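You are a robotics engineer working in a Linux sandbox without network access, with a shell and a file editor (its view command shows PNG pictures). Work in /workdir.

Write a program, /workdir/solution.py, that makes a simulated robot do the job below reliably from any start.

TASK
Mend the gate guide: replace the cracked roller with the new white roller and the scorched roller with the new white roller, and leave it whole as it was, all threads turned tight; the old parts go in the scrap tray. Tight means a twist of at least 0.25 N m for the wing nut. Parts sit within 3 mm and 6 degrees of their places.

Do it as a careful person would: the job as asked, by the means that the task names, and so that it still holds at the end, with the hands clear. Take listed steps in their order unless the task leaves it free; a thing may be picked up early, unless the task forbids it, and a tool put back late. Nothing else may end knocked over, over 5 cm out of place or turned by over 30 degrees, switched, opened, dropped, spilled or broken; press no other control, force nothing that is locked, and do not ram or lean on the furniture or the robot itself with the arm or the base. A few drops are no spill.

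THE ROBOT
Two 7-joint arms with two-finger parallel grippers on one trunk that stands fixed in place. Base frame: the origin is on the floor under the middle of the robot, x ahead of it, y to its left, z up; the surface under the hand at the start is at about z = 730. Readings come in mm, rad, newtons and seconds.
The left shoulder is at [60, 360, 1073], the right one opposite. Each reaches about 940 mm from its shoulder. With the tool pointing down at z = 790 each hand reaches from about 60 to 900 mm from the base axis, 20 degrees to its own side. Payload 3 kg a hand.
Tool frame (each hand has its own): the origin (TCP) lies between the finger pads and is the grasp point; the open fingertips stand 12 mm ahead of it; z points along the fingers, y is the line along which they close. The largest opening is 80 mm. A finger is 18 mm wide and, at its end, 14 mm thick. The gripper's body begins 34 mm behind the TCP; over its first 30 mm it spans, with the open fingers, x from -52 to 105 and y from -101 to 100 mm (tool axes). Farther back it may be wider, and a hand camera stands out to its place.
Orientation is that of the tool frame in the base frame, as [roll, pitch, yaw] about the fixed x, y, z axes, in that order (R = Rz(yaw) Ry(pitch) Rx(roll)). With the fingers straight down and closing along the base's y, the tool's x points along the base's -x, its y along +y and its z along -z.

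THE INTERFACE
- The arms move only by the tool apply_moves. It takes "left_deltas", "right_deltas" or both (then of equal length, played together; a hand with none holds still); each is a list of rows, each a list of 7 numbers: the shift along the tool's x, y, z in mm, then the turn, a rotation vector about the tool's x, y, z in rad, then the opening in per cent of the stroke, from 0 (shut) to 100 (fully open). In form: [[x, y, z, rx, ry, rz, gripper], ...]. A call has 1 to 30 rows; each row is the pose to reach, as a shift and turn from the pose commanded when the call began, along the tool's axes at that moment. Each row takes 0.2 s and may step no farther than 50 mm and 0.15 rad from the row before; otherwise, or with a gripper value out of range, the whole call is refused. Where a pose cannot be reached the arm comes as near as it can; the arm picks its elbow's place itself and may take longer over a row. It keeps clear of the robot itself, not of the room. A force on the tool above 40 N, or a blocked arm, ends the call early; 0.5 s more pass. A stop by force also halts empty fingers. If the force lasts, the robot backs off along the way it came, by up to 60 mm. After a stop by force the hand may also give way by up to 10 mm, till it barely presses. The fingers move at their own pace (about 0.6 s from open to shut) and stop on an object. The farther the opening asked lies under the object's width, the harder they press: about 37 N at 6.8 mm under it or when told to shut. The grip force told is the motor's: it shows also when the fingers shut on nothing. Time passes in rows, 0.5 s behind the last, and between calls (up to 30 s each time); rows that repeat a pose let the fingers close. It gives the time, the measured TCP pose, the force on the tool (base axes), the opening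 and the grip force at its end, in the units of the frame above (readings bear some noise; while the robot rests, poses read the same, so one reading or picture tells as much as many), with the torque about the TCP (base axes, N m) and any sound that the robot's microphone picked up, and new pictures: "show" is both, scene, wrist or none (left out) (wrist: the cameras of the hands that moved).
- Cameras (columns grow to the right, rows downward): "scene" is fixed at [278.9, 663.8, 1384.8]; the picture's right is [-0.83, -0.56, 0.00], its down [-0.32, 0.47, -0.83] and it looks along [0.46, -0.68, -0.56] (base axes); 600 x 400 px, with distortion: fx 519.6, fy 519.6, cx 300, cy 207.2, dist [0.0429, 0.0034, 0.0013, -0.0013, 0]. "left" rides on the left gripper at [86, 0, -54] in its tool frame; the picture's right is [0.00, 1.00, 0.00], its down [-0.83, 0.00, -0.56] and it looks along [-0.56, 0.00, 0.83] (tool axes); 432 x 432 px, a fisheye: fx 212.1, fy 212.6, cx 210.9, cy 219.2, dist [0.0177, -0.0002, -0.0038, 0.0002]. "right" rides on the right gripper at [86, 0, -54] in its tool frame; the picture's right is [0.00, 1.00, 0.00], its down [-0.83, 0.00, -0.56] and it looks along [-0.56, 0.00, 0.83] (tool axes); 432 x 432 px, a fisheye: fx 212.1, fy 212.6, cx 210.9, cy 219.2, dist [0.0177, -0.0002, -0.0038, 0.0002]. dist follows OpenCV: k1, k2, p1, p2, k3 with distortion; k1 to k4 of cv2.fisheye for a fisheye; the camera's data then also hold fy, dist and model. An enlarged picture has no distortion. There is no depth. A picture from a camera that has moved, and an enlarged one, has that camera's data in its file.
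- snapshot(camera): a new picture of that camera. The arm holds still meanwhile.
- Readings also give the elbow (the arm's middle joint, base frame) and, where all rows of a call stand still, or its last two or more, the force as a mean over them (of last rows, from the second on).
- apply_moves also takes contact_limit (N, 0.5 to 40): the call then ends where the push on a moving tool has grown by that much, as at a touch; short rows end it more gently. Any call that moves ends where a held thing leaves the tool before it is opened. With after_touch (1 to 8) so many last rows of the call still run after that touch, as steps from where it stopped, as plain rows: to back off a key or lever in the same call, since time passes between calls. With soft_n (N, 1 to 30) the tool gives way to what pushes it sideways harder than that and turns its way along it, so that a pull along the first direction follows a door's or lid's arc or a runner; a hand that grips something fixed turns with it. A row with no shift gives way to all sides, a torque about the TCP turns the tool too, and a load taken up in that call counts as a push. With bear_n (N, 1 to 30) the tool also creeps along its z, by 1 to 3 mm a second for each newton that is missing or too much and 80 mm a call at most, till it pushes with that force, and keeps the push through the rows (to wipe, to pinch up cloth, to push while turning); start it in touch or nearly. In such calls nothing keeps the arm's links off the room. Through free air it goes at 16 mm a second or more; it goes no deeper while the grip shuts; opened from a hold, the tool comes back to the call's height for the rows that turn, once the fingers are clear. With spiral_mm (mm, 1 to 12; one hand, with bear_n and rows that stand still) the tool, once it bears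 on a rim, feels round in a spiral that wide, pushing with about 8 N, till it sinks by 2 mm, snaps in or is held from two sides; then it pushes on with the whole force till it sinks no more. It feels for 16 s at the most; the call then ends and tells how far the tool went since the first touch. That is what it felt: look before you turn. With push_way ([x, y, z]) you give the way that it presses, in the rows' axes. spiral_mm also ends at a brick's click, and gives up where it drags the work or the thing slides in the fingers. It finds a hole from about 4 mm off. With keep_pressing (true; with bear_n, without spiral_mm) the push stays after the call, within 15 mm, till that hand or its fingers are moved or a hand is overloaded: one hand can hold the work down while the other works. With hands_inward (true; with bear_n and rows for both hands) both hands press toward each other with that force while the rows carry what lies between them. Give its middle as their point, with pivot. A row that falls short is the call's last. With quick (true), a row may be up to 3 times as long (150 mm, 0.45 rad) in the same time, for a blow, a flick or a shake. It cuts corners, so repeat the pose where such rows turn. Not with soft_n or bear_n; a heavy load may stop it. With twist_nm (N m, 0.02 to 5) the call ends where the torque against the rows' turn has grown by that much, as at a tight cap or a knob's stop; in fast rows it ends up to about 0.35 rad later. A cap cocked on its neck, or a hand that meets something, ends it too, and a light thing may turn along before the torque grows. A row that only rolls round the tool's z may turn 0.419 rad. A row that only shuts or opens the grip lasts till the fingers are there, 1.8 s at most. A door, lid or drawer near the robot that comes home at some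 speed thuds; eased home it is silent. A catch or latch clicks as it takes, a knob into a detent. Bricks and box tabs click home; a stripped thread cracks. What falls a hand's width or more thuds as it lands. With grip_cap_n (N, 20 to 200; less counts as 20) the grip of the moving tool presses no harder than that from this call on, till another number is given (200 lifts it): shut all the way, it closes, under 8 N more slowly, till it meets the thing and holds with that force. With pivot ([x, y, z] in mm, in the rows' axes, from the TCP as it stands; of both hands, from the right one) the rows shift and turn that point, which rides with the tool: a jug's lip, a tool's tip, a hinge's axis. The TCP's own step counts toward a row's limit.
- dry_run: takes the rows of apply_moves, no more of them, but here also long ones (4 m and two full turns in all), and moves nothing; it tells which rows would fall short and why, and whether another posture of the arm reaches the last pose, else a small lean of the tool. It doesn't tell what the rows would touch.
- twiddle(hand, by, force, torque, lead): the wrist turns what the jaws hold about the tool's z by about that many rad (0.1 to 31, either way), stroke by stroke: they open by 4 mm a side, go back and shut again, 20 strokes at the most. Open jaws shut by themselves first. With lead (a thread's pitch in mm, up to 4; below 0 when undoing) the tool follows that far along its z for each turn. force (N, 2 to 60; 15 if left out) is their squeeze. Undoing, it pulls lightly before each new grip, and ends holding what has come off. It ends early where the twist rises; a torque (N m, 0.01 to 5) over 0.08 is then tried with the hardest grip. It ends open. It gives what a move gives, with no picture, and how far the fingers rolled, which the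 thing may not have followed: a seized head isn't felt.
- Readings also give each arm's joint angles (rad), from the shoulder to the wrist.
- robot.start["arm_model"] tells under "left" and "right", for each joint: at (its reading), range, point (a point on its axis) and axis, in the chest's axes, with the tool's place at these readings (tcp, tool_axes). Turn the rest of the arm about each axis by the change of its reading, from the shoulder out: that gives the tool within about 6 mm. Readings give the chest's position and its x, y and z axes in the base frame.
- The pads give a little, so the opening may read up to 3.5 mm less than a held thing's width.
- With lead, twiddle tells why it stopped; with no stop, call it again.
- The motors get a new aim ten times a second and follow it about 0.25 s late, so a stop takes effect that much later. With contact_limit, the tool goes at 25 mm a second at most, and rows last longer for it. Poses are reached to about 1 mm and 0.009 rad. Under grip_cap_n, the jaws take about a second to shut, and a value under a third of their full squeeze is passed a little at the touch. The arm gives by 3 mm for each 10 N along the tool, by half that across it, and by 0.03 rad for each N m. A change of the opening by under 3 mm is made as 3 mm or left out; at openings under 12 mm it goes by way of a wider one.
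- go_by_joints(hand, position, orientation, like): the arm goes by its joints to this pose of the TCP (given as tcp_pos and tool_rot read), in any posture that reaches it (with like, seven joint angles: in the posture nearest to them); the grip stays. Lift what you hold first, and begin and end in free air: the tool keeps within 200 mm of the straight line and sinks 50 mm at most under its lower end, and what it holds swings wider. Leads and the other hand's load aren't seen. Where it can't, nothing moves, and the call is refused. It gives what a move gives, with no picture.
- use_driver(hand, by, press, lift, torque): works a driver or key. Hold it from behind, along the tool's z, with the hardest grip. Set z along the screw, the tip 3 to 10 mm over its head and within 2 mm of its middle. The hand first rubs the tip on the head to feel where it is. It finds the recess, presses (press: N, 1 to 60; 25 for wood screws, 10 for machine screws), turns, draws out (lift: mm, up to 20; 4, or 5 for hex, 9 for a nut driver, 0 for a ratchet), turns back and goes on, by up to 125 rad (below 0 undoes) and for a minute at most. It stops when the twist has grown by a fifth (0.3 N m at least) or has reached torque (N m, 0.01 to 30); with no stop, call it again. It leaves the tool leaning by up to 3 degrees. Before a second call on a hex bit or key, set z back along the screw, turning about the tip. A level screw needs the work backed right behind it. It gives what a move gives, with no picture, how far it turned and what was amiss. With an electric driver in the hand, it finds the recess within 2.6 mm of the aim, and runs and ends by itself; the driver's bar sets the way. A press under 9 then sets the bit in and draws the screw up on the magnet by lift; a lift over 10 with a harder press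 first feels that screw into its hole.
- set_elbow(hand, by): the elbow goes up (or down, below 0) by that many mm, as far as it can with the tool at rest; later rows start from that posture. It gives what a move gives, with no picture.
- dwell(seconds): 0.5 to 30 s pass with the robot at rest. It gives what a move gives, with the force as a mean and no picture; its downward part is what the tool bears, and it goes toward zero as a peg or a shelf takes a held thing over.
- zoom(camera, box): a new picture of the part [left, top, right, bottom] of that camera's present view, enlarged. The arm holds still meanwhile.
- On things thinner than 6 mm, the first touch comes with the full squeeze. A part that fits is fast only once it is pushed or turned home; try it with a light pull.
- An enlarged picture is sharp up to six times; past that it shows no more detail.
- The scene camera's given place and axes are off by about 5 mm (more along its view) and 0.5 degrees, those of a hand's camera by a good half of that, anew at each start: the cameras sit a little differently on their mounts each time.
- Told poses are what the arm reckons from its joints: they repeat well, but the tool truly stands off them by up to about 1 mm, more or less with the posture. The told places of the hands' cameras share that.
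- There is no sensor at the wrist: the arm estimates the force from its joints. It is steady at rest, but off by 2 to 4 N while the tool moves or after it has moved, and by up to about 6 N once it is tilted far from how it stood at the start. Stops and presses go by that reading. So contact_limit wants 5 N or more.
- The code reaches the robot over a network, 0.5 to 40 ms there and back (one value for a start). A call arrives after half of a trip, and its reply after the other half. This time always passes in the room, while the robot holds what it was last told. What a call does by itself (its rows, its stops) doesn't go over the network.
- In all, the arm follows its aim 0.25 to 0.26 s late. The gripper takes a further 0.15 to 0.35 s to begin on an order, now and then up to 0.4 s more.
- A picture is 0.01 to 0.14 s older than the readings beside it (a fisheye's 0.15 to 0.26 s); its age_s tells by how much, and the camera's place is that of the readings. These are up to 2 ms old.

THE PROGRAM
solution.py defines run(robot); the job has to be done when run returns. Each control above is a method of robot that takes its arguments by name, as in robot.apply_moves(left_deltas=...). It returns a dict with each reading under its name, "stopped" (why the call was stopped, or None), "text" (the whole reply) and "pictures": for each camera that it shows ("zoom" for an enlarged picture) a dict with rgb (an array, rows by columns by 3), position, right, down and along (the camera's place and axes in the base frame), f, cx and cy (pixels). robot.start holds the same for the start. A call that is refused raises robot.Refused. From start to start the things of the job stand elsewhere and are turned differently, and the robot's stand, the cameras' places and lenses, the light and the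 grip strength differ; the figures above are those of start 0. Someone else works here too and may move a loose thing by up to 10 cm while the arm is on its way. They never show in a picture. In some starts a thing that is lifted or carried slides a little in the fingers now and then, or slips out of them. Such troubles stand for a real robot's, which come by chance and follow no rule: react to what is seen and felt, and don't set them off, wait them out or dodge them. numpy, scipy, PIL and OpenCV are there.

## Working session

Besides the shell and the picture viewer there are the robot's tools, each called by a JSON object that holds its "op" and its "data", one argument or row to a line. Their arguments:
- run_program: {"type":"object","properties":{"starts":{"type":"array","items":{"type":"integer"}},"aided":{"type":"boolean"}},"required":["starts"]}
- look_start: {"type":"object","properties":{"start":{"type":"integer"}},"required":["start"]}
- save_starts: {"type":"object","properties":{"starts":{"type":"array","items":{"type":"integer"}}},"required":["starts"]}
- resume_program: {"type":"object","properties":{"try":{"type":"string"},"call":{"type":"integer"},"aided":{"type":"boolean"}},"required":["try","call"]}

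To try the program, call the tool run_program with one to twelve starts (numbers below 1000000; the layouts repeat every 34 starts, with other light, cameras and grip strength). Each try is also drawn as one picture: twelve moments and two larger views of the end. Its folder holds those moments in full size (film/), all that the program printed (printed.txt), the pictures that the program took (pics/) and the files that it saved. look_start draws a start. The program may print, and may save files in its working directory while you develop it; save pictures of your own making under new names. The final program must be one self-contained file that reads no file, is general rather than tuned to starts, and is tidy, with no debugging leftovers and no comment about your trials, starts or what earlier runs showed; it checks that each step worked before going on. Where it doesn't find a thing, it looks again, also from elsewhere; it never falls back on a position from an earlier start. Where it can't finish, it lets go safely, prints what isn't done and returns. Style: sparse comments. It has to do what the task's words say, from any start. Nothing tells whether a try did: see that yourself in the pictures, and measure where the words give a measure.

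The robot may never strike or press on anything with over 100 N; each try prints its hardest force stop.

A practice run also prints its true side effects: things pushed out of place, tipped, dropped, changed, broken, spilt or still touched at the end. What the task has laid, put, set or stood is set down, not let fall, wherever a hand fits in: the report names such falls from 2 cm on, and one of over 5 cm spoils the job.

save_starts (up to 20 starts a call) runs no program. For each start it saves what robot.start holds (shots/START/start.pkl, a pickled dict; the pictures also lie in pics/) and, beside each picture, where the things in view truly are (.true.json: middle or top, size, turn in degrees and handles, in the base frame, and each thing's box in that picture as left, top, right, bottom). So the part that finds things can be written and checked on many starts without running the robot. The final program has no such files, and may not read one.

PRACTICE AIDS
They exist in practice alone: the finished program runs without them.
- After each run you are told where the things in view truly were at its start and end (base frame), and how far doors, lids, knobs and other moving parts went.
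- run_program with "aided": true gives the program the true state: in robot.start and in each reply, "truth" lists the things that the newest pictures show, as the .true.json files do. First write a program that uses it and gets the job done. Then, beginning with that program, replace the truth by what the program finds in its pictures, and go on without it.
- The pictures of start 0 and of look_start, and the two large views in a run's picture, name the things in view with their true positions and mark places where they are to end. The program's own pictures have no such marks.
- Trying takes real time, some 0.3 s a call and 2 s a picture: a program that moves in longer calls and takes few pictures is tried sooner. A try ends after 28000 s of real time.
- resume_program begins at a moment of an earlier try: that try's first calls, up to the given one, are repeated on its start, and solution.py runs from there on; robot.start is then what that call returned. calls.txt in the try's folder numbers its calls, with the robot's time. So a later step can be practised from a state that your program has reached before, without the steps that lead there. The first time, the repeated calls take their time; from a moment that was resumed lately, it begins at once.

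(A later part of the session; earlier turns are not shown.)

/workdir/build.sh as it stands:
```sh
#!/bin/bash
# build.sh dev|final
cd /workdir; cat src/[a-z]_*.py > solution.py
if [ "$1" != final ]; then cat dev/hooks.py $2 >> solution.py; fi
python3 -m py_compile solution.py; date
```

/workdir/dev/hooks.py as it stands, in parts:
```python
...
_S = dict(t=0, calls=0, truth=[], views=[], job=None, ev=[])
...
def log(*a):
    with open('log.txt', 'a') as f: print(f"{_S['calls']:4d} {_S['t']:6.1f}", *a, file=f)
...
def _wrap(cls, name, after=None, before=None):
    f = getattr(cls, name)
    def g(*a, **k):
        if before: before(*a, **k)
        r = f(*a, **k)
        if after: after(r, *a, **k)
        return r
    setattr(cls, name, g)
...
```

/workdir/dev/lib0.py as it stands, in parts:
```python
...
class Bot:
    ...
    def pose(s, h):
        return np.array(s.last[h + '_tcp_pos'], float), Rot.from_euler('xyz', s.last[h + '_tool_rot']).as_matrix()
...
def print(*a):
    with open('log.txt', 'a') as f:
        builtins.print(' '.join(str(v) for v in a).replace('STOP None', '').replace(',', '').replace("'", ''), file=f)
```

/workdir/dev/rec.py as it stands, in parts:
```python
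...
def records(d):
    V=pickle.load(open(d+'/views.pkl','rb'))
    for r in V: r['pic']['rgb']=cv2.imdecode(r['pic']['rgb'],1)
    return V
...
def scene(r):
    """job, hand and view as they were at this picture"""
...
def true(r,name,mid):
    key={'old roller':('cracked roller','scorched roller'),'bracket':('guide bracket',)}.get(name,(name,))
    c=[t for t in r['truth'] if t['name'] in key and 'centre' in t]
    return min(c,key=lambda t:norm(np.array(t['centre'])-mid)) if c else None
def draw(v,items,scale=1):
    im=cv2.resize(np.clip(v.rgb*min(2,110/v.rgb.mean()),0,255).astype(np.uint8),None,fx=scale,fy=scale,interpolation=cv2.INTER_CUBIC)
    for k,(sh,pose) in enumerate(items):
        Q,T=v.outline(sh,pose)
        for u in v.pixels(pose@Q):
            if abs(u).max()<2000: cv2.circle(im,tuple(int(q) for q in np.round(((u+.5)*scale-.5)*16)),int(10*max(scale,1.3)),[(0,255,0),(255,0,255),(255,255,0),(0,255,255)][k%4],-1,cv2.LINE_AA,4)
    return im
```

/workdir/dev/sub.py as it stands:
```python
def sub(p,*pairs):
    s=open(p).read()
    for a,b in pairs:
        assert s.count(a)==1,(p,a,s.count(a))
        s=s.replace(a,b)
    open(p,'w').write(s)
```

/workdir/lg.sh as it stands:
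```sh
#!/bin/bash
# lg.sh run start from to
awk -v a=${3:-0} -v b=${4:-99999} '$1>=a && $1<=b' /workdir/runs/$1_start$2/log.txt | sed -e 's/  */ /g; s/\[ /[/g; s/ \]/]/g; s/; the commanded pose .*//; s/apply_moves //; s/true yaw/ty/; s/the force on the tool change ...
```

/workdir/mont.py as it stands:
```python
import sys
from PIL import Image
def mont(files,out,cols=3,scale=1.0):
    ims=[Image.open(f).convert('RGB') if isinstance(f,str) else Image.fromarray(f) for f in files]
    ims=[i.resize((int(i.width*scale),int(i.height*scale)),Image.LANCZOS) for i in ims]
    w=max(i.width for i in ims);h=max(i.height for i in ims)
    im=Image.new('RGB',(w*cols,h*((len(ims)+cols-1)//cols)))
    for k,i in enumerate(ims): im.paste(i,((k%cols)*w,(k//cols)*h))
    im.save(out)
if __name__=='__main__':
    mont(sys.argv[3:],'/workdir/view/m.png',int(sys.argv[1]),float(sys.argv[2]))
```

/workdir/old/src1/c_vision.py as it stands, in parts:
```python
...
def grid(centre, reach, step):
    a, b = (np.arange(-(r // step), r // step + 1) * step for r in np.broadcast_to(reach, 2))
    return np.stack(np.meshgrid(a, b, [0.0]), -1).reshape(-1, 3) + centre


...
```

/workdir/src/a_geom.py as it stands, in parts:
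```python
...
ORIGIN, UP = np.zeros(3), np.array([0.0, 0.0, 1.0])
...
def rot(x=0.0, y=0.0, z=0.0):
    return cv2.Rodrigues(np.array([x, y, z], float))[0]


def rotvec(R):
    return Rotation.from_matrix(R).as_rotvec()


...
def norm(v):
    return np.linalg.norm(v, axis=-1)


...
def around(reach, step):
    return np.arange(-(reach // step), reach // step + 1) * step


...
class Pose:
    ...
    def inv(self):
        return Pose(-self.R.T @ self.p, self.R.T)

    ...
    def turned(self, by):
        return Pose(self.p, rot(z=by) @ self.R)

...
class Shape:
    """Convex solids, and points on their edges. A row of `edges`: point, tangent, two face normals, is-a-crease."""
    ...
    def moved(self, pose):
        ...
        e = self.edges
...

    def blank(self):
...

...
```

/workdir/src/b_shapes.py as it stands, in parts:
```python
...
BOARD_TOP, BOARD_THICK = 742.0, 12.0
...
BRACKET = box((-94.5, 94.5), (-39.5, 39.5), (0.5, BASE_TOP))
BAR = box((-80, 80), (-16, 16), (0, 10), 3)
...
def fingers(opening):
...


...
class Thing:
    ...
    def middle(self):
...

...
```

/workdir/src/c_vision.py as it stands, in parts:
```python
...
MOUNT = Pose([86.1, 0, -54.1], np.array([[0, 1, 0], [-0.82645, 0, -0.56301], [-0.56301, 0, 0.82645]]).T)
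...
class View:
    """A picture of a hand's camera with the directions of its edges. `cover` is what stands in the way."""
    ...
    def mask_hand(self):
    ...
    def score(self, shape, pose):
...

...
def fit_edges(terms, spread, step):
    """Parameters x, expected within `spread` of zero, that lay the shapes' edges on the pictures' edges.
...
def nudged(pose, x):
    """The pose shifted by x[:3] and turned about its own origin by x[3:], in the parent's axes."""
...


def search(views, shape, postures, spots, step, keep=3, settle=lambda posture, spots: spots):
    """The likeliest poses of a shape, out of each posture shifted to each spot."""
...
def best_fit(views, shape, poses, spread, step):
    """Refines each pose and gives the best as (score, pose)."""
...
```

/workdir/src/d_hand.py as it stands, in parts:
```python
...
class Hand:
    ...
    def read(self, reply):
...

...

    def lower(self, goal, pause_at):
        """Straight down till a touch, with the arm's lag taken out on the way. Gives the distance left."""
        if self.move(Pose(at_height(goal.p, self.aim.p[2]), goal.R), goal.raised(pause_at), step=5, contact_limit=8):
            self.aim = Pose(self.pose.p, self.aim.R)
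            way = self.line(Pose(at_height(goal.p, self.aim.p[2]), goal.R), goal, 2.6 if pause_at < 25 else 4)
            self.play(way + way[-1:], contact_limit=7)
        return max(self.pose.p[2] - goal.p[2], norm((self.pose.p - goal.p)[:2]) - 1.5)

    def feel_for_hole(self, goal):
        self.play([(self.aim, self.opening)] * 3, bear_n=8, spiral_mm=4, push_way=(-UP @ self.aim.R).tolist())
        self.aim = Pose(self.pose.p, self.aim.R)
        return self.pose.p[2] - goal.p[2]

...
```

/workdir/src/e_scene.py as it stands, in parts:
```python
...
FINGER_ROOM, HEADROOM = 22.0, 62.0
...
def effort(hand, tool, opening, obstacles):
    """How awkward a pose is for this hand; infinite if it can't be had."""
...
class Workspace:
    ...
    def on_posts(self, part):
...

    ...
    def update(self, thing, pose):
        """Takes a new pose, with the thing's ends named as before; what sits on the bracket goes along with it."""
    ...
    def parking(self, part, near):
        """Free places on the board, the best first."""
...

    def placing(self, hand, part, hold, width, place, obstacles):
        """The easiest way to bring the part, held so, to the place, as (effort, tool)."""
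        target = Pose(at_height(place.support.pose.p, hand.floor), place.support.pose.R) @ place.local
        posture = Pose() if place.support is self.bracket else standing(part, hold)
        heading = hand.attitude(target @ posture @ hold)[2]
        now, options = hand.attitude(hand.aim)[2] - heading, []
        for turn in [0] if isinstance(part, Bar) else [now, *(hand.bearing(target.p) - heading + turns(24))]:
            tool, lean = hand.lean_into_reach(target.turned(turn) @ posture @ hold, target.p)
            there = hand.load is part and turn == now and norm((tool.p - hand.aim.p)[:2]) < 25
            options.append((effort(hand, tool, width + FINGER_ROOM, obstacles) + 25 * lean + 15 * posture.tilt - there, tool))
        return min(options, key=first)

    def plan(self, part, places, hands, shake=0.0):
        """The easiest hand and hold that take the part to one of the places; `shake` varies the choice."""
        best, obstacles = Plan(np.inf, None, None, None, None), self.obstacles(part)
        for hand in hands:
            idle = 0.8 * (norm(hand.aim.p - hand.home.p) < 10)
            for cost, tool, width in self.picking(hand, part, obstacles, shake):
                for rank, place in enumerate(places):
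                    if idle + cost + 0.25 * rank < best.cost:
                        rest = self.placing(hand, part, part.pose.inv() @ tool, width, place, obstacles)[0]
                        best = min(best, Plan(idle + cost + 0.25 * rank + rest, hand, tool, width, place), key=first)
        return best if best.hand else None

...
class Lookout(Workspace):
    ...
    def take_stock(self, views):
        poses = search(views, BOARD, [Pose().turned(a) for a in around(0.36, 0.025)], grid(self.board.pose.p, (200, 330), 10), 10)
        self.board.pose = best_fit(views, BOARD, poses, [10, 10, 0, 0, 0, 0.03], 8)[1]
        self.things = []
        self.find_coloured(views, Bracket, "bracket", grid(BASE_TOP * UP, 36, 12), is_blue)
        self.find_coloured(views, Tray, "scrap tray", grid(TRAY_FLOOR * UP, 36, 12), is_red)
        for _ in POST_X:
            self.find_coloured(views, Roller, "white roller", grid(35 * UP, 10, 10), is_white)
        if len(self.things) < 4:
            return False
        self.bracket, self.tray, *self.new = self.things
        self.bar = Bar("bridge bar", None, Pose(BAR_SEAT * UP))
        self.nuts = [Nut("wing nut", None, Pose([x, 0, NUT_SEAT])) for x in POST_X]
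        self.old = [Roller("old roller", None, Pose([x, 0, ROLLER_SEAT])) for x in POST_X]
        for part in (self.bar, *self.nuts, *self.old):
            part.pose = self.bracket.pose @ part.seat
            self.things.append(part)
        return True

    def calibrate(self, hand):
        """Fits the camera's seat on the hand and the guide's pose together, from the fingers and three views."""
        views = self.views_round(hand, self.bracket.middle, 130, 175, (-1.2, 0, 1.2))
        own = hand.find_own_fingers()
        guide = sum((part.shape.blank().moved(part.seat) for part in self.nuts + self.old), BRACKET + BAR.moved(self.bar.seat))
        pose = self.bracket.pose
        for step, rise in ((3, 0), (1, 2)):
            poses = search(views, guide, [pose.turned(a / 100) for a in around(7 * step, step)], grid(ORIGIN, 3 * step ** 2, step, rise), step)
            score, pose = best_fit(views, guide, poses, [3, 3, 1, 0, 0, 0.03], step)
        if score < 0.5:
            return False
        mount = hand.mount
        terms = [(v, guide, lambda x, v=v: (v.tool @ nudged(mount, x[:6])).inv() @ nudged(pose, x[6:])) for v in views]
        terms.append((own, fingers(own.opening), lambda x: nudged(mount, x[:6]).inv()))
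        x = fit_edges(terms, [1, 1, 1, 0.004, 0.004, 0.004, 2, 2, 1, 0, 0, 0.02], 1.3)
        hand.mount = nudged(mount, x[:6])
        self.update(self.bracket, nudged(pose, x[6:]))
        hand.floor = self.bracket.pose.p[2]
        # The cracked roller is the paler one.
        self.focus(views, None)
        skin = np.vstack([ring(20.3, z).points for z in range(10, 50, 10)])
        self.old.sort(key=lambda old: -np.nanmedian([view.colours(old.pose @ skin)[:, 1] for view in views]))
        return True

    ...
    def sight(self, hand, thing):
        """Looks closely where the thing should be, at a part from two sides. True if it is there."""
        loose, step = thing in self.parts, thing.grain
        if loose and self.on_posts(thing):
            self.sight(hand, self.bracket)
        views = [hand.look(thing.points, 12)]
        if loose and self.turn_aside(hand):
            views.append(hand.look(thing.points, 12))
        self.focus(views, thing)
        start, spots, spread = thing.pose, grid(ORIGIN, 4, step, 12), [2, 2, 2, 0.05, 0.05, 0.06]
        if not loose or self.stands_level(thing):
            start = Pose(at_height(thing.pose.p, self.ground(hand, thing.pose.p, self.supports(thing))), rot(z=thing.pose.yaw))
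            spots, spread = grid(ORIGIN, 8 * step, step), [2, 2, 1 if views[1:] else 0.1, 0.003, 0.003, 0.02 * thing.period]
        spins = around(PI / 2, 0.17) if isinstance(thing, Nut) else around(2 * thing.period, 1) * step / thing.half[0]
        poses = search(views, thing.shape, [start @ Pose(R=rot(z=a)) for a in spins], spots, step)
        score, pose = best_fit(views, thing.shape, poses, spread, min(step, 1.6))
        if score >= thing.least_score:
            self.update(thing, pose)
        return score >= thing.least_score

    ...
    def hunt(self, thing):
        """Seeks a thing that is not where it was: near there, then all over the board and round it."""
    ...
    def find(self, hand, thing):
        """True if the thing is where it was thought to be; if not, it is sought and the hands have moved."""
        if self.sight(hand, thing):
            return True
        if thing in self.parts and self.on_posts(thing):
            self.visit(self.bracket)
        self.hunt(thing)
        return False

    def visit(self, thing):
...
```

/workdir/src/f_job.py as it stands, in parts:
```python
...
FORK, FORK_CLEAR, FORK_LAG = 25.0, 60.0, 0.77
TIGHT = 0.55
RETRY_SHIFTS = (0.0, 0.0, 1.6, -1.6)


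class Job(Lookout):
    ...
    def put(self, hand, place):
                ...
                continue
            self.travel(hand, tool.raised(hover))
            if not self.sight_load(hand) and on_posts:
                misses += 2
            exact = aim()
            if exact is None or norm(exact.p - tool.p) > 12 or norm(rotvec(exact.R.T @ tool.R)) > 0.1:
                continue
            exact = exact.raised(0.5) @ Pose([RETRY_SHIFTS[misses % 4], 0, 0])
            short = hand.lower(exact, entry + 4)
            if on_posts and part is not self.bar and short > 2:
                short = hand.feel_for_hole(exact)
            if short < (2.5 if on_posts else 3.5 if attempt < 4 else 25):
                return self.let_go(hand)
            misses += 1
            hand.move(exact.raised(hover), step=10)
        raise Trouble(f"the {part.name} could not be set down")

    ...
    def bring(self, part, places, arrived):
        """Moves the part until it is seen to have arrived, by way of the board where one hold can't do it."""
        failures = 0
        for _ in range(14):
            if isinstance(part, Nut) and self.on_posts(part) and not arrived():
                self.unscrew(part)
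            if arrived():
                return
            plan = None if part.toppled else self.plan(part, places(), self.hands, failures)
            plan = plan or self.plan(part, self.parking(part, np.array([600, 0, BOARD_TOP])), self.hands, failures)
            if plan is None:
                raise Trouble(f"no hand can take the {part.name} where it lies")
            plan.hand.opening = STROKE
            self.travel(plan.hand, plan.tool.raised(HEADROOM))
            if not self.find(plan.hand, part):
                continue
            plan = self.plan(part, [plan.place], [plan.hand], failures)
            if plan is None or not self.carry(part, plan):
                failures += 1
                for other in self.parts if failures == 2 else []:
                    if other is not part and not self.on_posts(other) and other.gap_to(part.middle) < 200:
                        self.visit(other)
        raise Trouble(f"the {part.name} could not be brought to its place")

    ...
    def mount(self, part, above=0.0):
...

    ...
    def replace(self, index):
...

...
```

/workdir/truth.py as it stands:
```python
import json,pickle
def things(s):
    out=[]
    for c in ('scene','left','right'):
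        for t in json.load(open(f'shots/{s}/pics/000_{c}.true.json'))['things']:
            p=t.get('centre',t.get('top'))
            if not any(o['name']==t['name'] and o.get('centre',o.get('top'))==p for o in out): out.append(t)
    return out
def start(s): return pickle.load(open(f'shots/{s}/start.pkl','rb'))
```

View /workdir/view/m.png

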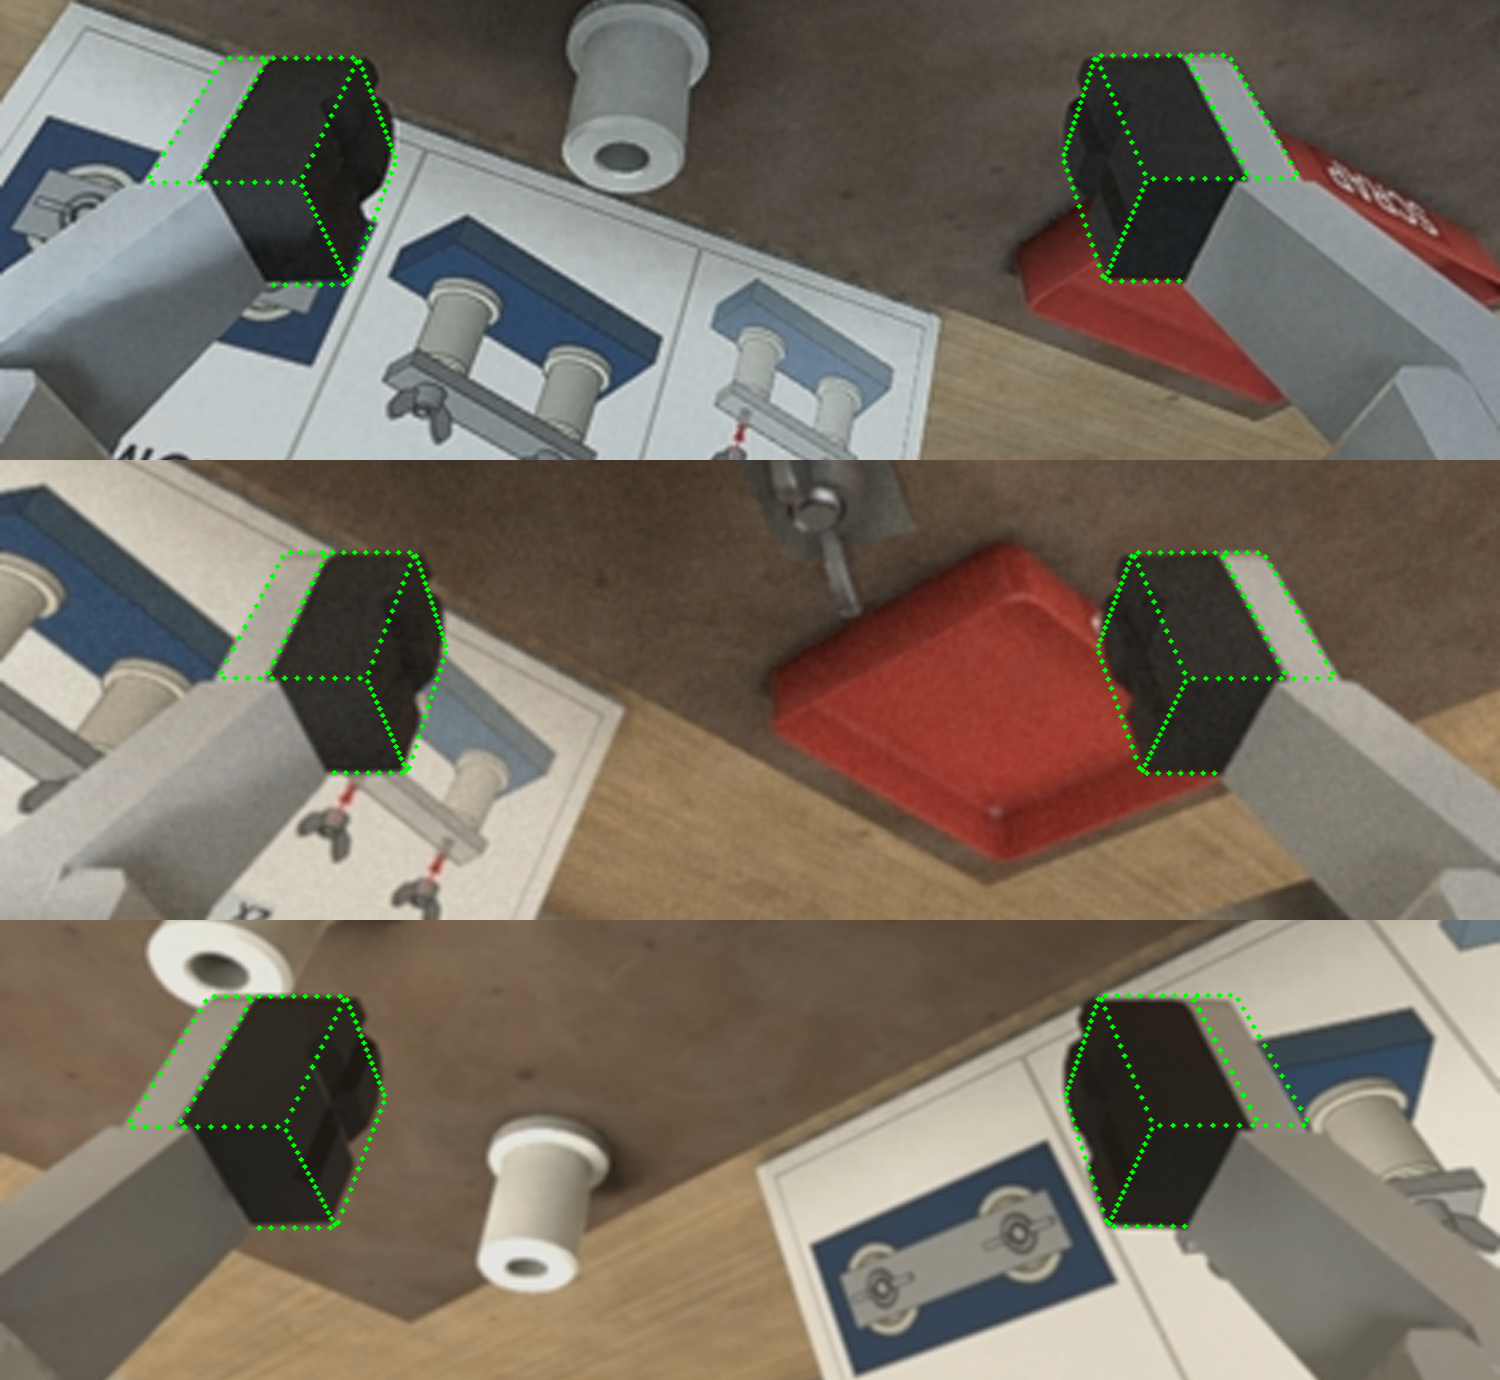

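```bash
cd /workdir && cat > dev/errs.py <<'E'
import sys,glob,re,numpy as np
np.set_printoptions(precision=1,suppress=True,linewidth=200,floatmode='fixed',sign='+')
for d in sorted(glob.glob(f'/workdir/runs/{sys.argv[1]}_start*'),key=lambda d:int(d.split('start')[-1])):
    E={};hand=None
    for l in open(d+'/log.txt'):
        w=l.split()
        if len(w)>5 and w[2] in('sight','brack','calib'): hand=w[4]
        m=re.search(r'ERR \[([^\]]*)\]',l)
        if m and 'True' in l and w[2] in('sight','load','calib') and 'tray' not in l: E.setdefault(hand,{}).setdefault(w[2],[]).append(np.array(m.group(1).split(),float))
    for h,e in E.items(): print(d.split('start')[-1],h[0],'cal',e['calib'][-1],*(f"{k}{len(e[k])} {np.mean(e[k],0)} sd{np.std(e[k],0)}".replace('+','') for k in('sight','load') if k in e))
E
python3 dev/errs.py 019
```

```text
6 l cal [-0.6 +1.3 -2.5] sight8 [0.0 0.7 -2.0] sd[0.3 0.4 0.8] load5 [-0.5 0.7 -0.1] sd[0.6 1.1 0.2]
6 r cal [-1.3 -0.4 -0.0] sight20 [-1.0 -0.1 0.0] sd[0.3 0.3 0.4] load7 [-1.4 -0.4 0.5] sd[0.5 0.4 0.4]
8 r cal [-0.2 -1.5 -0.3] sight2 [-0.1 -1.1 0.6] sd[0.2 0.1 0.2] load1 [-1.1 -1.4 0.4] sd[0.0 0.0 0.0]
8 l cal [-0.2 +0.8 +2.1] sight26 [0.1 0.6 1.8] sd[0.3 0.3 0.6] load9 [-0.2 0.5 1.6] sd[0.4 0.3 0.4]
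9 l cal [-0.5 +0.5 +0.6] sight15 [-0.3 -0.2 0.5] sd[0.3 0.2 0.5] load5 [-0.4 -0.0 0.7] sd[0.4 0.4 0.3]
9 r cal [+0.7 -0.2 +0.0] sight14 [0.7 -0.4 0.3] sd[0.4 0.4 0.4] load5 [1.3 -0.5 0.3] sd[0.3 0.4 0.4]
10 l cal [-0.5 +0.3 +0.2] sight4 [-0.5 0.0 1.0] sd[0.3 0.3 0.5] load1 [-0.6 0.0 0.9] sd[0.0 0.0 0.0]
10 r cal [-1.4 -0.3 +0.1] sight26 [-1.4 -0.2 -0.0] sd[0.4 0.4 0.4] load10 [-1.8 -0.4 0.5] sd[0.5 0.4 0.3]
12 r cal [-0.7 +0.0 -0.8] sight2 [-1.8 0.4 -0.2] sd[0.4 0.1 0.1] load5 [-0.8 0.4 -0.3] sd[0.2 0.4 0.2]
12 l cal [-0.0 +0.5 +1.0] sight29 [-0.0 0.4 0.9] sd[0.3 0.3 0.5] load10 [0.1 0.2 0.7] sd[0.3 0.4 0.2]
14 l cal [-0.1 +0.6 +0.6] sight6 [0.5 0.3 1.7] sd[0.4 0.2 0.3] load2 [0.3 0.6 1.1] sd[0.2 0.1 0.3]
14 r cal [-1.2 +0.4 -0.3] sight22 [-0.8 0.3 0.2] sd[0.2 0.4 0.4] load8 [-1.1 0.1 0.4] sd[0.7 0.3 0.5]
16 r cal [+1.3 -0.7 +0.2] sight19 [1.2 0.0 0.6] sd[0.3 0.3 0.4] load6 [1.3 -0.0 0.3] sd[0.5 0.2 0.4]
16 l cal [-0.2 +0.5 +0.5] sight13 [0.3 0.4 0.3] sd[0.3 0.4 0.4] load4 [0.2 0.3 0.5] sd[0.3 0.4 0.4]
17 l cal [-0.4 +0.2 -0.0] sight8 [-0.5 0.2 0.7] sd[0.3 0.2 0.3] load3 [-0.3 -0.2 0.5] sd[0.2 0.4 0.2]
17 r cal [-1.5 -1.1 +1.0] sight22 [-1.2 -0.6 0.4] sd[0.3 0.3 0.3] load8 [-1.2 -0.8 0.4] sd[0.7 0.2 0.4]
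18 r cal [-1.2 -1.2 +0.1] sight13 [-0.8 -0.9 -0.0] sd[0.4 0.3 0.4] load5 [-1.4 -0.9 0.2] sd[0.3 0.4 0.5]
18 l cal [-0.3 +0.1 +1.2] sight19 [0.1 -0.1 1.5] sd[0.3 0.2 0.6] load6 [0.0 -0.1 1.1] sd[0.5 0.5 0.4]
19 r cal [+0.5 +0.3 +0.0] sight14 [0.4 0.1 0.3] sd[0.2 0.4 0.3] load5 [0.8 0.2 0.1] sd[0.2 0.3 0.4]
19 l cal [-0.3 +0.0 +0.3] sight13 [-0.1 -0.1 1.2] sd[0.4 0.4 0.5] load4 [0.0 -0.2 0.8] sd[0.3 0.1 0.3]
21 r cal [+0.0 -1.4 +0.1] sight2 [-0.2 -1.6 0.3] sd[0.0 0.4 0.1] load1 [-0.4 -1.5 0.3] sd[0.0 0.0 0.0]
21 l cal [-0.0 +0.2 +0.7] sight26 [0.2 0.1 0.8] sd[0.3 0.3 0.4] load9 [-0.1 0.2 0.6] sd[0.3 0.4 0.4]
31 l cal [+0.4 +0.4 +0.6] sight9 [-0.5 0.1 1.2] sd[0.2 0.4 0.3] load3 [-0.2 -0.2 1.0] sd[0.3 0.3 0.2]
31 r cal [-0.1 -1.1 +0.5] sight22 [-0.2 -0.9 0.2] sd[0.3 0.4 0.3] load7 [-0.6 -1.2 0.4] sd[0.3 0.3 0.4]
```

```bash
cd /workdir && cat > dev/t_cal.py <<'E'
exec(open('/workdir/dev/rec.py').read())
import re
res=[];ims=[]
for d in sorted(glob.glob(sys.argv[1])):
    V=records(d);Z={};hand=None
    for l in open(d+'/log.txt'):
        w=l.split()
        if len(w)>5 and w[2] in('sight','brack'): hand=w[4]
        if len(w)>5 and w[2]=='load' and 'ERR' in l: Z.setdefault(hand,[]).append(np.array(re.search(r'ERR \[([^\]]*)\]',l).group(1).split(),float))
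    for ks in ((2,3,4,5),(6,7,8,9)):
        j,h,_=scene(V[ks[0]]);h.mount=MOUNT
        vs=[View(h,V[k]['pic'],V[k]['width']) for k in ks]
        for v in vs[:3]: v.mask_hand()
        j.views_round=lambda *a:vs[:3];h.look=lambda *a:vs[3]
        ok=j.calibrate(h);t=true(V[ks[0]],'bracket',j.bracket.middle)
        if h.name not in Z: continue
        e=j.bracket.middle-t['centre']-np.mean(Z[h.name],0);res.append(e)
        if abs(e[2])>.8 or not ok:
            print(d,h.name,ok,e,h.mount.p-MOUNT.p,np.degrees(rotvec(h.mount.R@MOUNT.R.T)).round(2).tolist())
            guide = sum((part.shape.blank().moved(part.seat) for part in j.nuts + j.old), BRACKET + BAR.moved(j.bar.seat))
            for v in vs: v.cover=Shape()
            if abs(e[2])>1.5: cv2.imwrite('view/m.png',np.hstack([draw(v,[(guide,j.bracket.pose)],1.5) for v in vs[:3]])[...,::-1])
print(np.mean(res,0).round(2).tolist(),np.std(res,0).round(2).tolist())
E
python3 dev/t_cal.py 'runs/019_*'
```

```text
runs/019_start6 left True [-0.1  0.7 -2.4] [-2.4  2.5 -2.7] [-0.28, -0.13, -0.06]
[0.0, 0.12, -0.3] [0.35, 0.31, 0.57]
```

View /workdir/view/m.png

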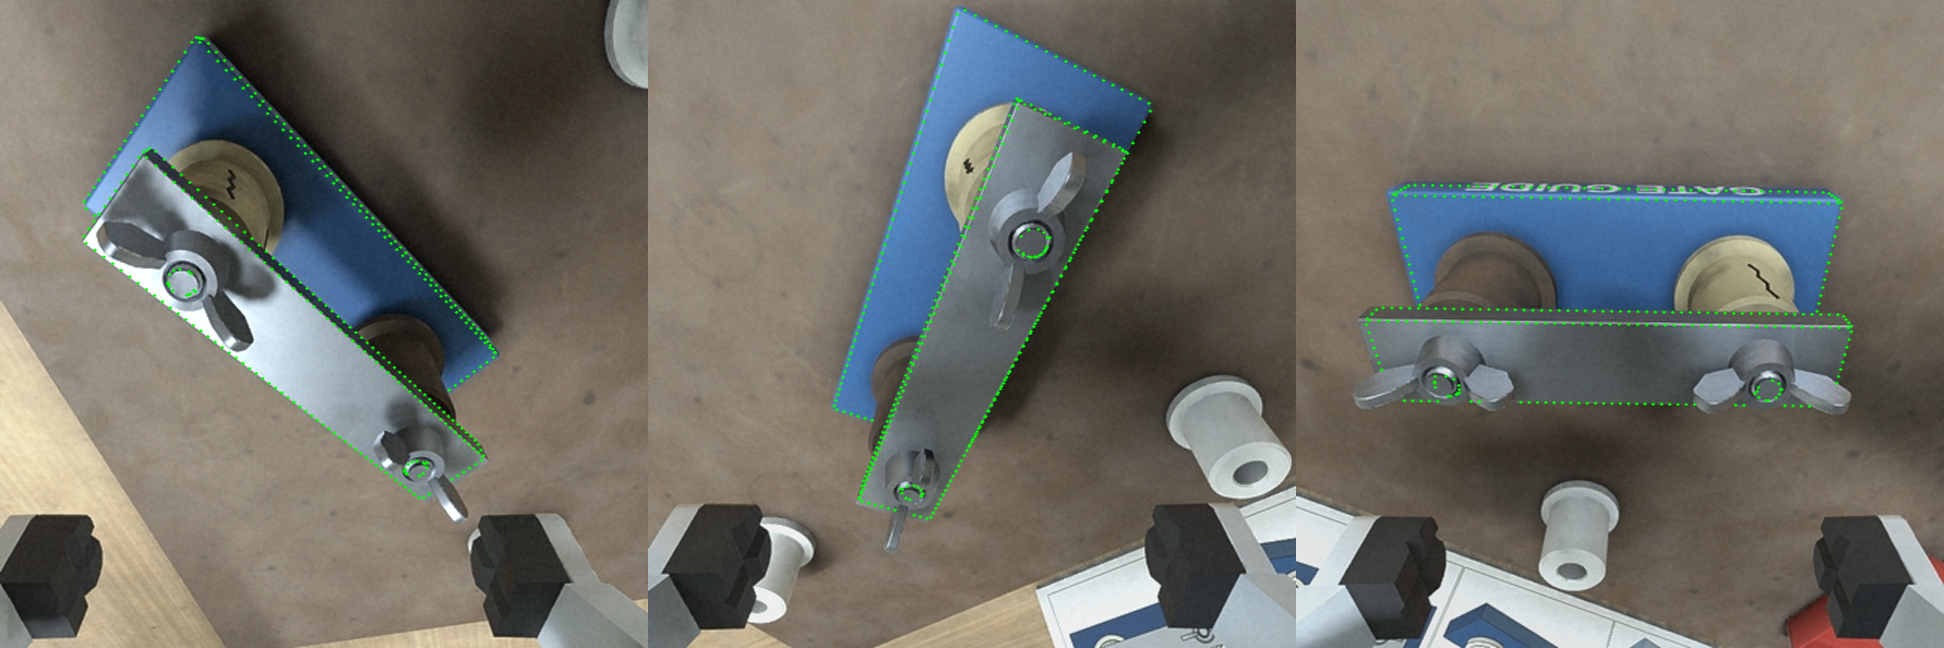

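```bash
cd /workdir && cat > /tmp/e.py <<'E'
import sys; sys.path.insert(0,'/workdir/dev')
from sub import sub
s=open('src/e_scene.py').read()
a=s.index('        pose = self.bracket.pose\n        for step, rise in');b=s.index('        hand.floor = self.bracket')
s=s[:a]+'''        poses = search(views, guide, [self.bracket.pose.turned(a) for a in around(0.22, 0.03)], grid(ORIGIN, 27, 3), 3)
        rough, seat, fits = best_fit(views, guide, poses, [3, 3, 1, 0, 0, 0.03], 3)[1], hand.mount, []
        for lean in around(0.0125, 0.006):
            hand.mount = Pose(R=rot(y=lean)) @ seat
            poses = search(views, guide, [rough.turned(a) for a in around(0.05, 0.01)], grid(ORIGIN, 3, 1, 4), 1, keep=1)
            fits.append(fit_mount(views, own, guide, poses[0]))
        score, hand.mount, pose = max(fits, key=first)
        if score < 0.55:
            return False
        self.update(self.bracket, pose)
'''+s[b:]
open('src/e_scene.py','w').write(s)
open('src/c_vision.py','a').write('''

def fit_mount(views, own, shape, pose):
    """Fits the camera's seat on its hand along with a shape's pose, as (score, seat, pose). `own` shows the fingers."""
    hand = own.hand
    for step in (2, 1.2):
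        seat = hand.mount
        terms = [(v, shape, lambda x, v=v: (v.tool @ nudged(seat, x[:6])).inv() @ nudged(pose, x[6:])) for v in views]
        terms.append((own, fingers(own.opening), lambda x: nudged(seat, x[:6]).inv()))
        x = fit_edges(terms, [1, 1, 1, 0.004, 0.004, 0.004, 2, 2, 1, 0, 0, 0.02], step)
        hand.mount, pose = nudged(seat, x[:6]), nudged(pose, x[6:])
    return np.mean([view.score(shape, pose) for view in views]), hand.mount, pose
''')
sub('src/e_scene.py',('''        """Fits the camera's seat on the hand and the guide's pose together, from the fingers and three views."""\n''','''        """Measures the guide and the camera's seat on this hand."""\n'''))
E
python3 /tmp/e.py; time python3 dev/t_cal.py 'runs/019_*'
```

```text
[0.03, 0.08, -0.13] [0.37, 0.32, 0.3]
real	1m15.021s
user	1m14.957s
sys	0m0.240s
```

```bash
cd /workdir && cat > l2.sh <<'E'
#!/bin/bash
echo "== $2"; W=220 /workdir/lg.sh $1 $2 $3 $4 | grep -v "stopped in row .*: F\| brack " | sed 's/ yaw [-0-9.]* tilt/ t/; s/ ty [-0-9.]* tilt/ t/; s/white roller/WR/g; s/wing nut/N/g; s/old roller/OR/g; s/bridge bar/B/g; s/ stretch / s/; s/ True / /; s/^ \([0-9]*\) [0-9.]* /\1 /'
E
chmod +x l2.sh; ./l2.sh 019 19 136 156; ./l2.sh 019 31 245 275;  ./l2.sh 019 31 162 175; ./l2.sh 019 18 395 406; ./l2.sh 019 16 226 238; ./l2.sh 019 17 316 332; ./l2.sh 019 17 386 402; ./l2.sh 019 31 388 402
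```

```text
== 19
136 sight v24 right 0.70 N [702.6 -54.4 853.6] t 0.4 | ERR [0.6 -0.4 0.6] t 0
136 pick right N 19.5 [702.6 -54.4 855.6] [0.4 0.2 24.5] s624 cost 0.6 to board
139 lower short 0.5 off [0.3 0.1 0.5] w 41.6 s624 None
142 ! heard: thud | stopped in row 8: the held thing left the tool
149 sight v26 right False 0.12 N [609.3 -126.2 754.] t 0.0 | ERR [-27.7 -22.2 0.] t 0
149 HUNT N cpu 23
153 station v28 2 [609.3 -126.2 762.] 8 [[637.0, -104.0, 754.0], 0]
== 31
246 sight v54 left 0.60 OR [566.8 116.2 768.9] t 0.0 | ERR [-0.2 0.2 0.9] t 0
246 pick left OR 39.5 [566.8 116.2 792.4] [-0. 0. -31.8] s480 cost 0.3 to scrap tray
249 lower short 0.9 off [-0.2 0.2 0.9] w 61.9 s480 None
252 ! stopped in row 12: the held thing left the tool
259 sight v56 left False 0.07 OR [748.1 246.4 768.6] t 0.0 | ERR [36.1 25.4 0.6] t 0
259 HUNT OR cpu 40
263 station v58 3 [748.1 246.4 762.] 8 [[712.0, 221.0, 768.0], 0]
267 HUNTED v60 0.56 cpu 48 OR [711.8 220.5 768.7] t 0.6 | ERR [-0.2 -0.5 0.7] t 0
272 sight v62 left 0.54 OR [711.7 220.7 768.8] t 0.0 | ERR [-0.3 -0.3 0.8] t 0
272 pick left OR 39.5 [711.7 220.7 792.3] [-0. -0. 16.] s583 cost 0.4 to scrap tray
275 lower short 0.1 off [-0.8 -0.8 0.1] w 61.9 s583 None
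== 31
163 lower short -0.4 off [-0.6 -0.3 -0.4] w 54.0 s605 None
166 ! stopped in row 19: the held thing left the tool
173 sight v32 right 0.86 B [636.7 -38.2 747.5] t 0.1 | ERR [-0.3 -0.2 0.5] t 0
173 STEP replace the cracked roller cpu 25
== 18
396 lower short -0.1 off [-0. 0.4 -0.1] w 41.7 s678 None
399 ! stopped in row 5: the held thing left the tool
406 sight v91 left 0.74 N [634.4 -144.2 756.8] t 0.1 | ERR [0.4 -0.2 2.8] t 0
== 16
227 lower short -0.4 off [-0.2 -0.3 -0.4] w 61.7 s681 None
230 ! heard: thud | stopped in row 6: the held thing left the tool
237 sight v50 right 0.86 WR [793.4 -61.6 770.] t 0.3 | ERR [1.4 0.4 2.] t 0
== 17
318 sight v75 right 0.69 N [619.4 -138. 754.1] t 0.1 | ERR [-0.6 -1. 0.1] t 0
318 pick right N 19.5 [619.4 -138. 756.1] [-0.1 -0. 23.] s525 cost 0.5 to bracket
321 lower short -0.6 off [-0.6 0.3 -0.6] w 41.8 s525 None
326 load v77 0.63 w 20.5 slid [-1.6 0.4 -1.1] [-1.1 -1.7 -0.3] N [741.9 -121.5 880.4] t 1.8 | ERR [-1.1 -0.5 0.4] t 2
328 lower short 2.9 off [1.6 0.5 2.9] w 20.5 s639 N
329 ! the right tool went since the first touch: [-4.2, -1.2, 0.2] | stopped in row 3: it sank and bears again, or is held from two sides
330 FEEL short -0.4 off [-2.8 -0.3 -0.4] w 20.5
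== 17
388 sight v88 right 0.65 N [639.6 -238.3 754.] t 0.1 | ERR [-1.4 -0.3 -0.] t 0
388 pick right N 19.5 [639.6 -238.3 756.1] [-0.1 -0. 11.6] s516 cost 0.5 to bracket
391 lower short -0.5 off [-0.3 -0.6 -0.5] w 41.8 s516 None
396 load v90 0.65 w 20.5 slid [-2. 0.1 -0.8] [1.5 -1.5 0.1] N [759.7 -225.5 880.7] t 2.0 | ERR [-0.3 -0.5 -0.3] t 2
398 lower short 2.8 off [1.2 0.3 2.8] w 20.5 s628 N
399 ! the right tool went since the first touch: [-0.1, 0.1, -3.2] | stopped in row 3: it sank and bears again, or is held from two sides
400 FEEL short -0.8 off [1.4 0.4 -0.8] w 20.5
== 31
392 ! stopped in row 27: T
393 ! stopped in row 1: the held thing left the tool
395 tight slack -0.01 [0.39, 0.67, 0.68]
```

```bash
cd /workdir && cat > dev/ins.py <<'E'
import sys,glob,re,numpy as np
np.set_printoptions(precision=1,suppress=True,linewidth=200,floatmode='fixed',sign=' ')
def arr(l,k): return np.array(re.search(k+r' \[([^\]]*)\]',l).group(1).split(),float)
for d in sorted(glob.glob(f'/workdir/runs/{sys.argv[1]}_start*'),key=lambda d:int(d.split('start')[-1])):
    L=[l for l in open(d+'/log.txt') if ' ! ' not in l]
    for i,l in enumerate(L):
        if ' load ' in l and sys.argv[2] in l and ' brack ' in L[i-1] and ' lower ' in L[i+1]:
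            nxt=next(m for m in L[i:] if ' sight ' in m);nb=next(m for m in L[i:] if ' brack ' in m)
            print(d.split('start')[-1],l.split()[0],'w',l.split()[7],'slid',arr(l,'slid'),'mis',(arr(L[i-1],'ERR')-arr(l,'ERR'))[:2],'off',arr(L[i+1],'off'),'br moved',(arr(nb,'bracket')-arr(L[i-1],'bracket'))[:2])
E
python3 dev/ins.py 019 nut; python3 dev/ins.py 019 "bridge bar"
```

```text
6 329 w 20.1 slid [-0.0 -0.1 -1.7] mis [ 0.7 -0.5] off [ 0.8 -0.2  0.9] br moved [ 0.1  0.2]
6 403 w 20.1 slid [-0.1  0.1 -1.5] mis [ 0.4 -0.6] off [ 0.7  0.2  1.0] br moved [ 0.5  0.2]
8 303 w 19.8 slid [ 0.0 -0.5 -0.6] mis [ 0.1 -0.4] off [ 0.6  0.2  0.0] br moved [ 0.1  0.2]
8 372 w 19.5 slid [ 0.0  0.0 -1.1] mis [ 0.3 -0.1] off [-0.2  0.1 -0.7] br moved [ 0.1 -0.5]
9 330 w 20.1 slid [-0.0 -0.1 -0.5] mis [-0.6  1.0] off [ 0.9 -0.1 -0.4] br moved [-0.1  0.6]
9 398 w 20.4 slid [-0.0 -0.3 -1.0] mis [ 0.2 -0.5] off [ 0.2 -0.1 -0.7] br moved [-0.3  0.2]
10 328 w 20.0 slid [-0.0  0.0 -1.3] mis [ 0.4  0.5] off [ 0.6 -0.2  0.8] br moved [ 0.2  0.2]
10 397 w 20.5 slid [-0.1  0.2 -1.7] mis [ 0.2 -0.1] off [ 1.0 -0.1  0.7] br moved [ 0.0 -0.2]
12 382 w 19.9 slid [-0.1 -0.4 -0.5] mis [-0.5  0.6] off [ 0.2  0.1 -0.1] br moved [ 0.0  0.5]
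12 451 w 20.2 slid [-0.0 -0.2 -1.1] mis [ 0.7 -0.3] off [ 0.1 -0.1 -0.4] br moved [ 0.2  1.1]
14 301 w 19.8 slid [-0.0 -0.3 -1.3] mis [ 1.2  0.3] off [ 0.2 -0.9  1.5] br moved [-0.3  0.2]
14 371 w 20.2 slid [-1.0 -0.0 -1.6] mis [-0.7 -0.4] off [ 1.3  0.4  1.5] br moved [ 0.1  0.3]
16 343 w 19.9 slid [ 0.1 -0.0 -0.3] mis [-0.7 -0.3] off [ 0.3  0.4  0.0] br moved [ 0.2  0.1]
16 413 w 19.6 slid [ 0.1 -0.1 -0.6] mis [-0.1  0.2] off [ 0.3 -0.2  0.6] br moved [-0.1  0.6]
17 326 w 20.5 slid [-1.6  0.4 -1.1] mis [ 0.1 -0.5] off [ 1.6  0.5  2.9] br moved [-2.7 -0.3]
17 396 w 20.5 slid [-2.0  0.1 -0.8] mis [-1.5 -0.1] off [ 1.2  0.3  2.8] br moved [-0.7 -0.2]
18 329 w 19.9 slid [ 0.0 -0.3  0.0] mis [ 0.6 -0.4] off [-0.2  0.3  0.0] br moved [ 0.1 -0.1]
18 419 w 19.9 slid [ 0.0 -0.2 -0.6] mis [ 0.8 -0.3] off [ 0.0  0.1 -0.2] br moved [ 0.3 -0.2]
19 306 w 20.0 slid [ 0.0 -0.5 -0.0] mis [ 0.0 -0.2] off [-0.2 -0.0  0.7] br moved [ 0.0  0.2]
19 377 w 20.0 slid [-0.0  0.3 -0.1] mis [-0.4 -1.1] off [ 0.5  0.5  0.7] br moved [ 1.0 -0.2]
21 299 w 19.7 slid [ 0.0  0.1 -0.8] mis [-0.4  1.2] off [ 0.9 -0.7 -0.2] br moved [ 0.4  0.1]
21 372 w 19.7 slid [-0.1 -0.2 -1.2] mis [ 0.0 -1.0] off [ 0.2  0.3 -0.2] br moved [ 0.0  0.6]
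31 347 w 20.5 slid [-0.0  0.6 -1.6] mis [ 0.9  0.3] off [-0.2  1.6  0.3] br moved [ 0.1  0.1]
31 416 w 20.5 slid [-0.0  0.9 -1.7] mis [ 0.4 -0.4] off [-0.1  1.5  0.1] br moved [ 0.0 -0.1]
6 307 w 31.9 slid [-0.1 -0.8 -0.9] mis [-0.3  0.1] off [ 0.5  0.4  0.7] br moved [ 0.3 -0.4]
8 281 w 31.8 slid [ 0.2  0.1  0.6] mis [-0.6  0.6] off [-0.4 -0.5 -0.2] br moved [ 0.3 -0.2]
9 284 w 31.8 slid [-0.3 -0.4 -1.0] mis [-0.8  0.9] off [ 0.0  0.1  0.3] br moved [ 0.5 -0.1]
10 306 w 31.9 slid [ 0.1 -0.0 -0.7] mis [-0.1  0.2] off [ 0.5  0.5  1.0] br moved [ 0.2 -0.1]
12 360 w 31.9 slid [ 0.0  0.1 -0.3] mis [-0.2 -0.6] off [ 0.4  0.3  0.1] br moved [ 0.2  0.3]
14 279 w 31.7 slid [ 0.1 -0.3 -0.8] mis [-1.0  0.5] off [ 0.4 -0.6  1.1] br moved [ 0.4 -0.3]
16 321 w 31.8 slid [ 0.3  0.0 -0.1] mis [ 0.1 -0.7] off [-0.3  0.5  0.7] br moved [ 0.0  0.1]
17 304 w 32.0 slid [ 0.0  0.5 -0.3] mis [ 0.5 -0.2] off [ 0.4  0.8  0.0] br moved [-0.5  0.5]
18 298 w 32.0 slid [-0.2 -0.1  0.1] mis [-0.6 -0.9] off [  0.1   1.1  16.6] br moved [ 0.0  0.2]
18 306 w 32.0 slid [-0.1  0.0  0.1] mis [ 0.3 -1.1] off [-0.2  0.8 -0.2] br moved [-0.3  0.3]
19 284 w 32.0 slid [-0.1 -0.1 -0.4] mis [-0.8  0.5] off [ 0.3  0.1  0.1] br moved [ 0.5  0.0]
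21 277 w 31.8 slid [ 0.2 -0.7  0.3] mis [-0.8  0.1] off [-0.2 -0.3  0.1] br moved [ 0.2 -0.2]
31 325 w 32.0 slid [-0.3  0.1 -0.3] mis [ 0.3 -0.2] off [ 0.1  0.4  0.0] br moved [-0.2  0.7]
```

```bash
cd /workdir && cat > /tmp/e.py <<'E'
import sys; sys.path.insert(0,'/workdir/dev')
from sub import sub
sub('src/d_hand.py',
("    def lower(self, goal, pause_at):","    def lower(self, goal, pause_at, touch=7):"),
("self.play(way + way[-1:], contact_limit=7)","self.play(way + way[-1:], contact_limit=touch)"),
("bear_n=8, spiral_mm=4","bear_n=7, spiral_mm=4"))
sub('src/f_job.py',
('''            short = hand.lower(exact, entry + 4)
            if on_posts and part is not self.bar and short > 2:
                short = hand.feel_for_hole(exact)
            if short < (2.5 if on_posts else 3.5 if attempt < 4 else 25):
''','''            short = hand.lower(exact, entry + 4, 13 if entry > 20 else 7)
            if on_posts and isinstance(part, Nut) and short > 3:
                short = hand.feel_for_hole(exact)
            if short < (3 if on_posts else 5 if attempt < 4 else 25):
'''),
('''            plan = None if part.toppled else self.plan(part, places(), self.hands, failures)
''','''            plan = None if part.toppled else self.plan(part, places(), self.hands, failures)
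            failures += not plan and not part.toppled and norm(part.middle[:2] - RELAY[:2]) < 120
'''),
("self.parking(part, np.array([600, 0, BOARD_TOP]))","self.parking(part, RELAY)"),
("TIGHT = 0.55\n","TIGHT = 0.55\nRELAY = np.array([600, 0, BOARD_TOP])\n"))
sub('src/e_scene.py',
('''        if self.sight(hand, thing):
            return True
        if thing in self.parts and self.on_posts(thing):
            self.visit(self.bracket)
        self.hunt(thing)
        return False
''','''        if thing in self.parts and self.on_posts(thing) and not self.find(hand, self.bracket):
            self.visit(thing)
        elif self.sight(hand, thing):
            return True
        else:
            self.hunt(thing)
        return False
'''),
('''        if loose and self.on_posts(thing):
            self.sight(hand, self.bracket)
''',''),
("    def placing(self, hand, part, hold, width, place, obstacles):","    def placing(self, hand, part, hold, width, place, obstacles, askew=0.3):"),
('''            options.append((effort(hand, tool, width + FINGER_ROOM, obstacles) + 25 * lean + 15 * posture.tilt - there, tool))
''','''            cost = effort(hand, tool, width + FINGER_ROOM, obstacles) if lean < askew else np.inf
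            options.append((cost + 25 * lean + 15 * posture.tilt - there, tool))
'''),
("part.pose.inv() @ tool, width, place, obstacles)[0]","part.pose.inv() @ tool, width, place, obstacles, 0.035 * (1 + shake))[0]"))
E
python3 /tmp/e.py
cat > dev/x_drop.py <<'E'
# injected drops
_play = Hand.play
_rng = np.random.default_rng(int(time.time() * 1e6) % 2**32)
DROP = dict(Nut=0.45, Bar=0.45, Roller=0.4)
def _arm(j, h, place):
    kind = type(h.load).__name__; key = (_S['step'], id(h.load))
    _S['drop'] = None
    if key not in _S and _rng.random() < DROP[kind]:
        _S[key] = 1; _S['drop'] = _rng.choice([_rng.uniform(0, .35), _rng.uniform(.65, 1)])
        if place.support is j.board: _S['drop'] = _rng.uniform(0, .35)
        if place.support is j.bracket: _S['drop'] = _rng.uniform(.7, 1)
        _S['from'] = h.pose.p[:2]; _S['to'] = (place.support.pose @ place.local).p[:2]
_wrap(Job, 'put', lambda *a: _S.update(drop=None), _arm)
def play(h, way, **o):
    if h.load and _S.get('drop') is not None and not o:
        full = norm(_S['to'] - _S['from']); last = h.aim
        for k, (p, op) in enumerate(way):
            for t in np.linspace(0.05, 1, 20):
                q = Pose(last.p + (p.p - last.p) * t, p.R)
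                if norm(q.p[:2] - _S['to']) < (1 - _S['drop']) * full + 2:
                    _S['drop'] = None; part = h.load; log('DROP', '-', part.name.replace(' ', '_'), (q @ h.load_pose).p, 'on bracket', _S['job'].bracket.pose.inv() @ (q @ h.load_pose).p)
                    _play(h, way[:k] + [(q, 0)]); h.load = None
                    _play(h, [(q, h.width + 7)] * 2); _play(h, [(q, 0)] * 2); h.load = part
                    return _play(h, [(q, 0)] + way[k:])
            last = p
    return _play(h, way, **o)
Hand.play = play
E
./build.sh dev dev/x_drop.py; timeout 500 python3 dev/t_plan.py 12 3 2>&1 | tail -30
```

```text
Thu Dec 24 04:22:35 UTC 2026
12 t459 cpu11 mx708 Ln>bo0 Ln>bo8 Lb>bo1 Lo>tr8 Lw>br8 Lo>tr16 Rw>bo0 Lw>br16 Lb>br0 Ln>br4 Ln>br4
3 t468 cpu16 mx700 Rn>bo0 Rn>bo12 Rb>bo0 Lo>tr8 Rw>br0 Ro>bo16 Lo>tr0 Rw>br16 Rb>br0 Rn>br0 Rn>br8
```

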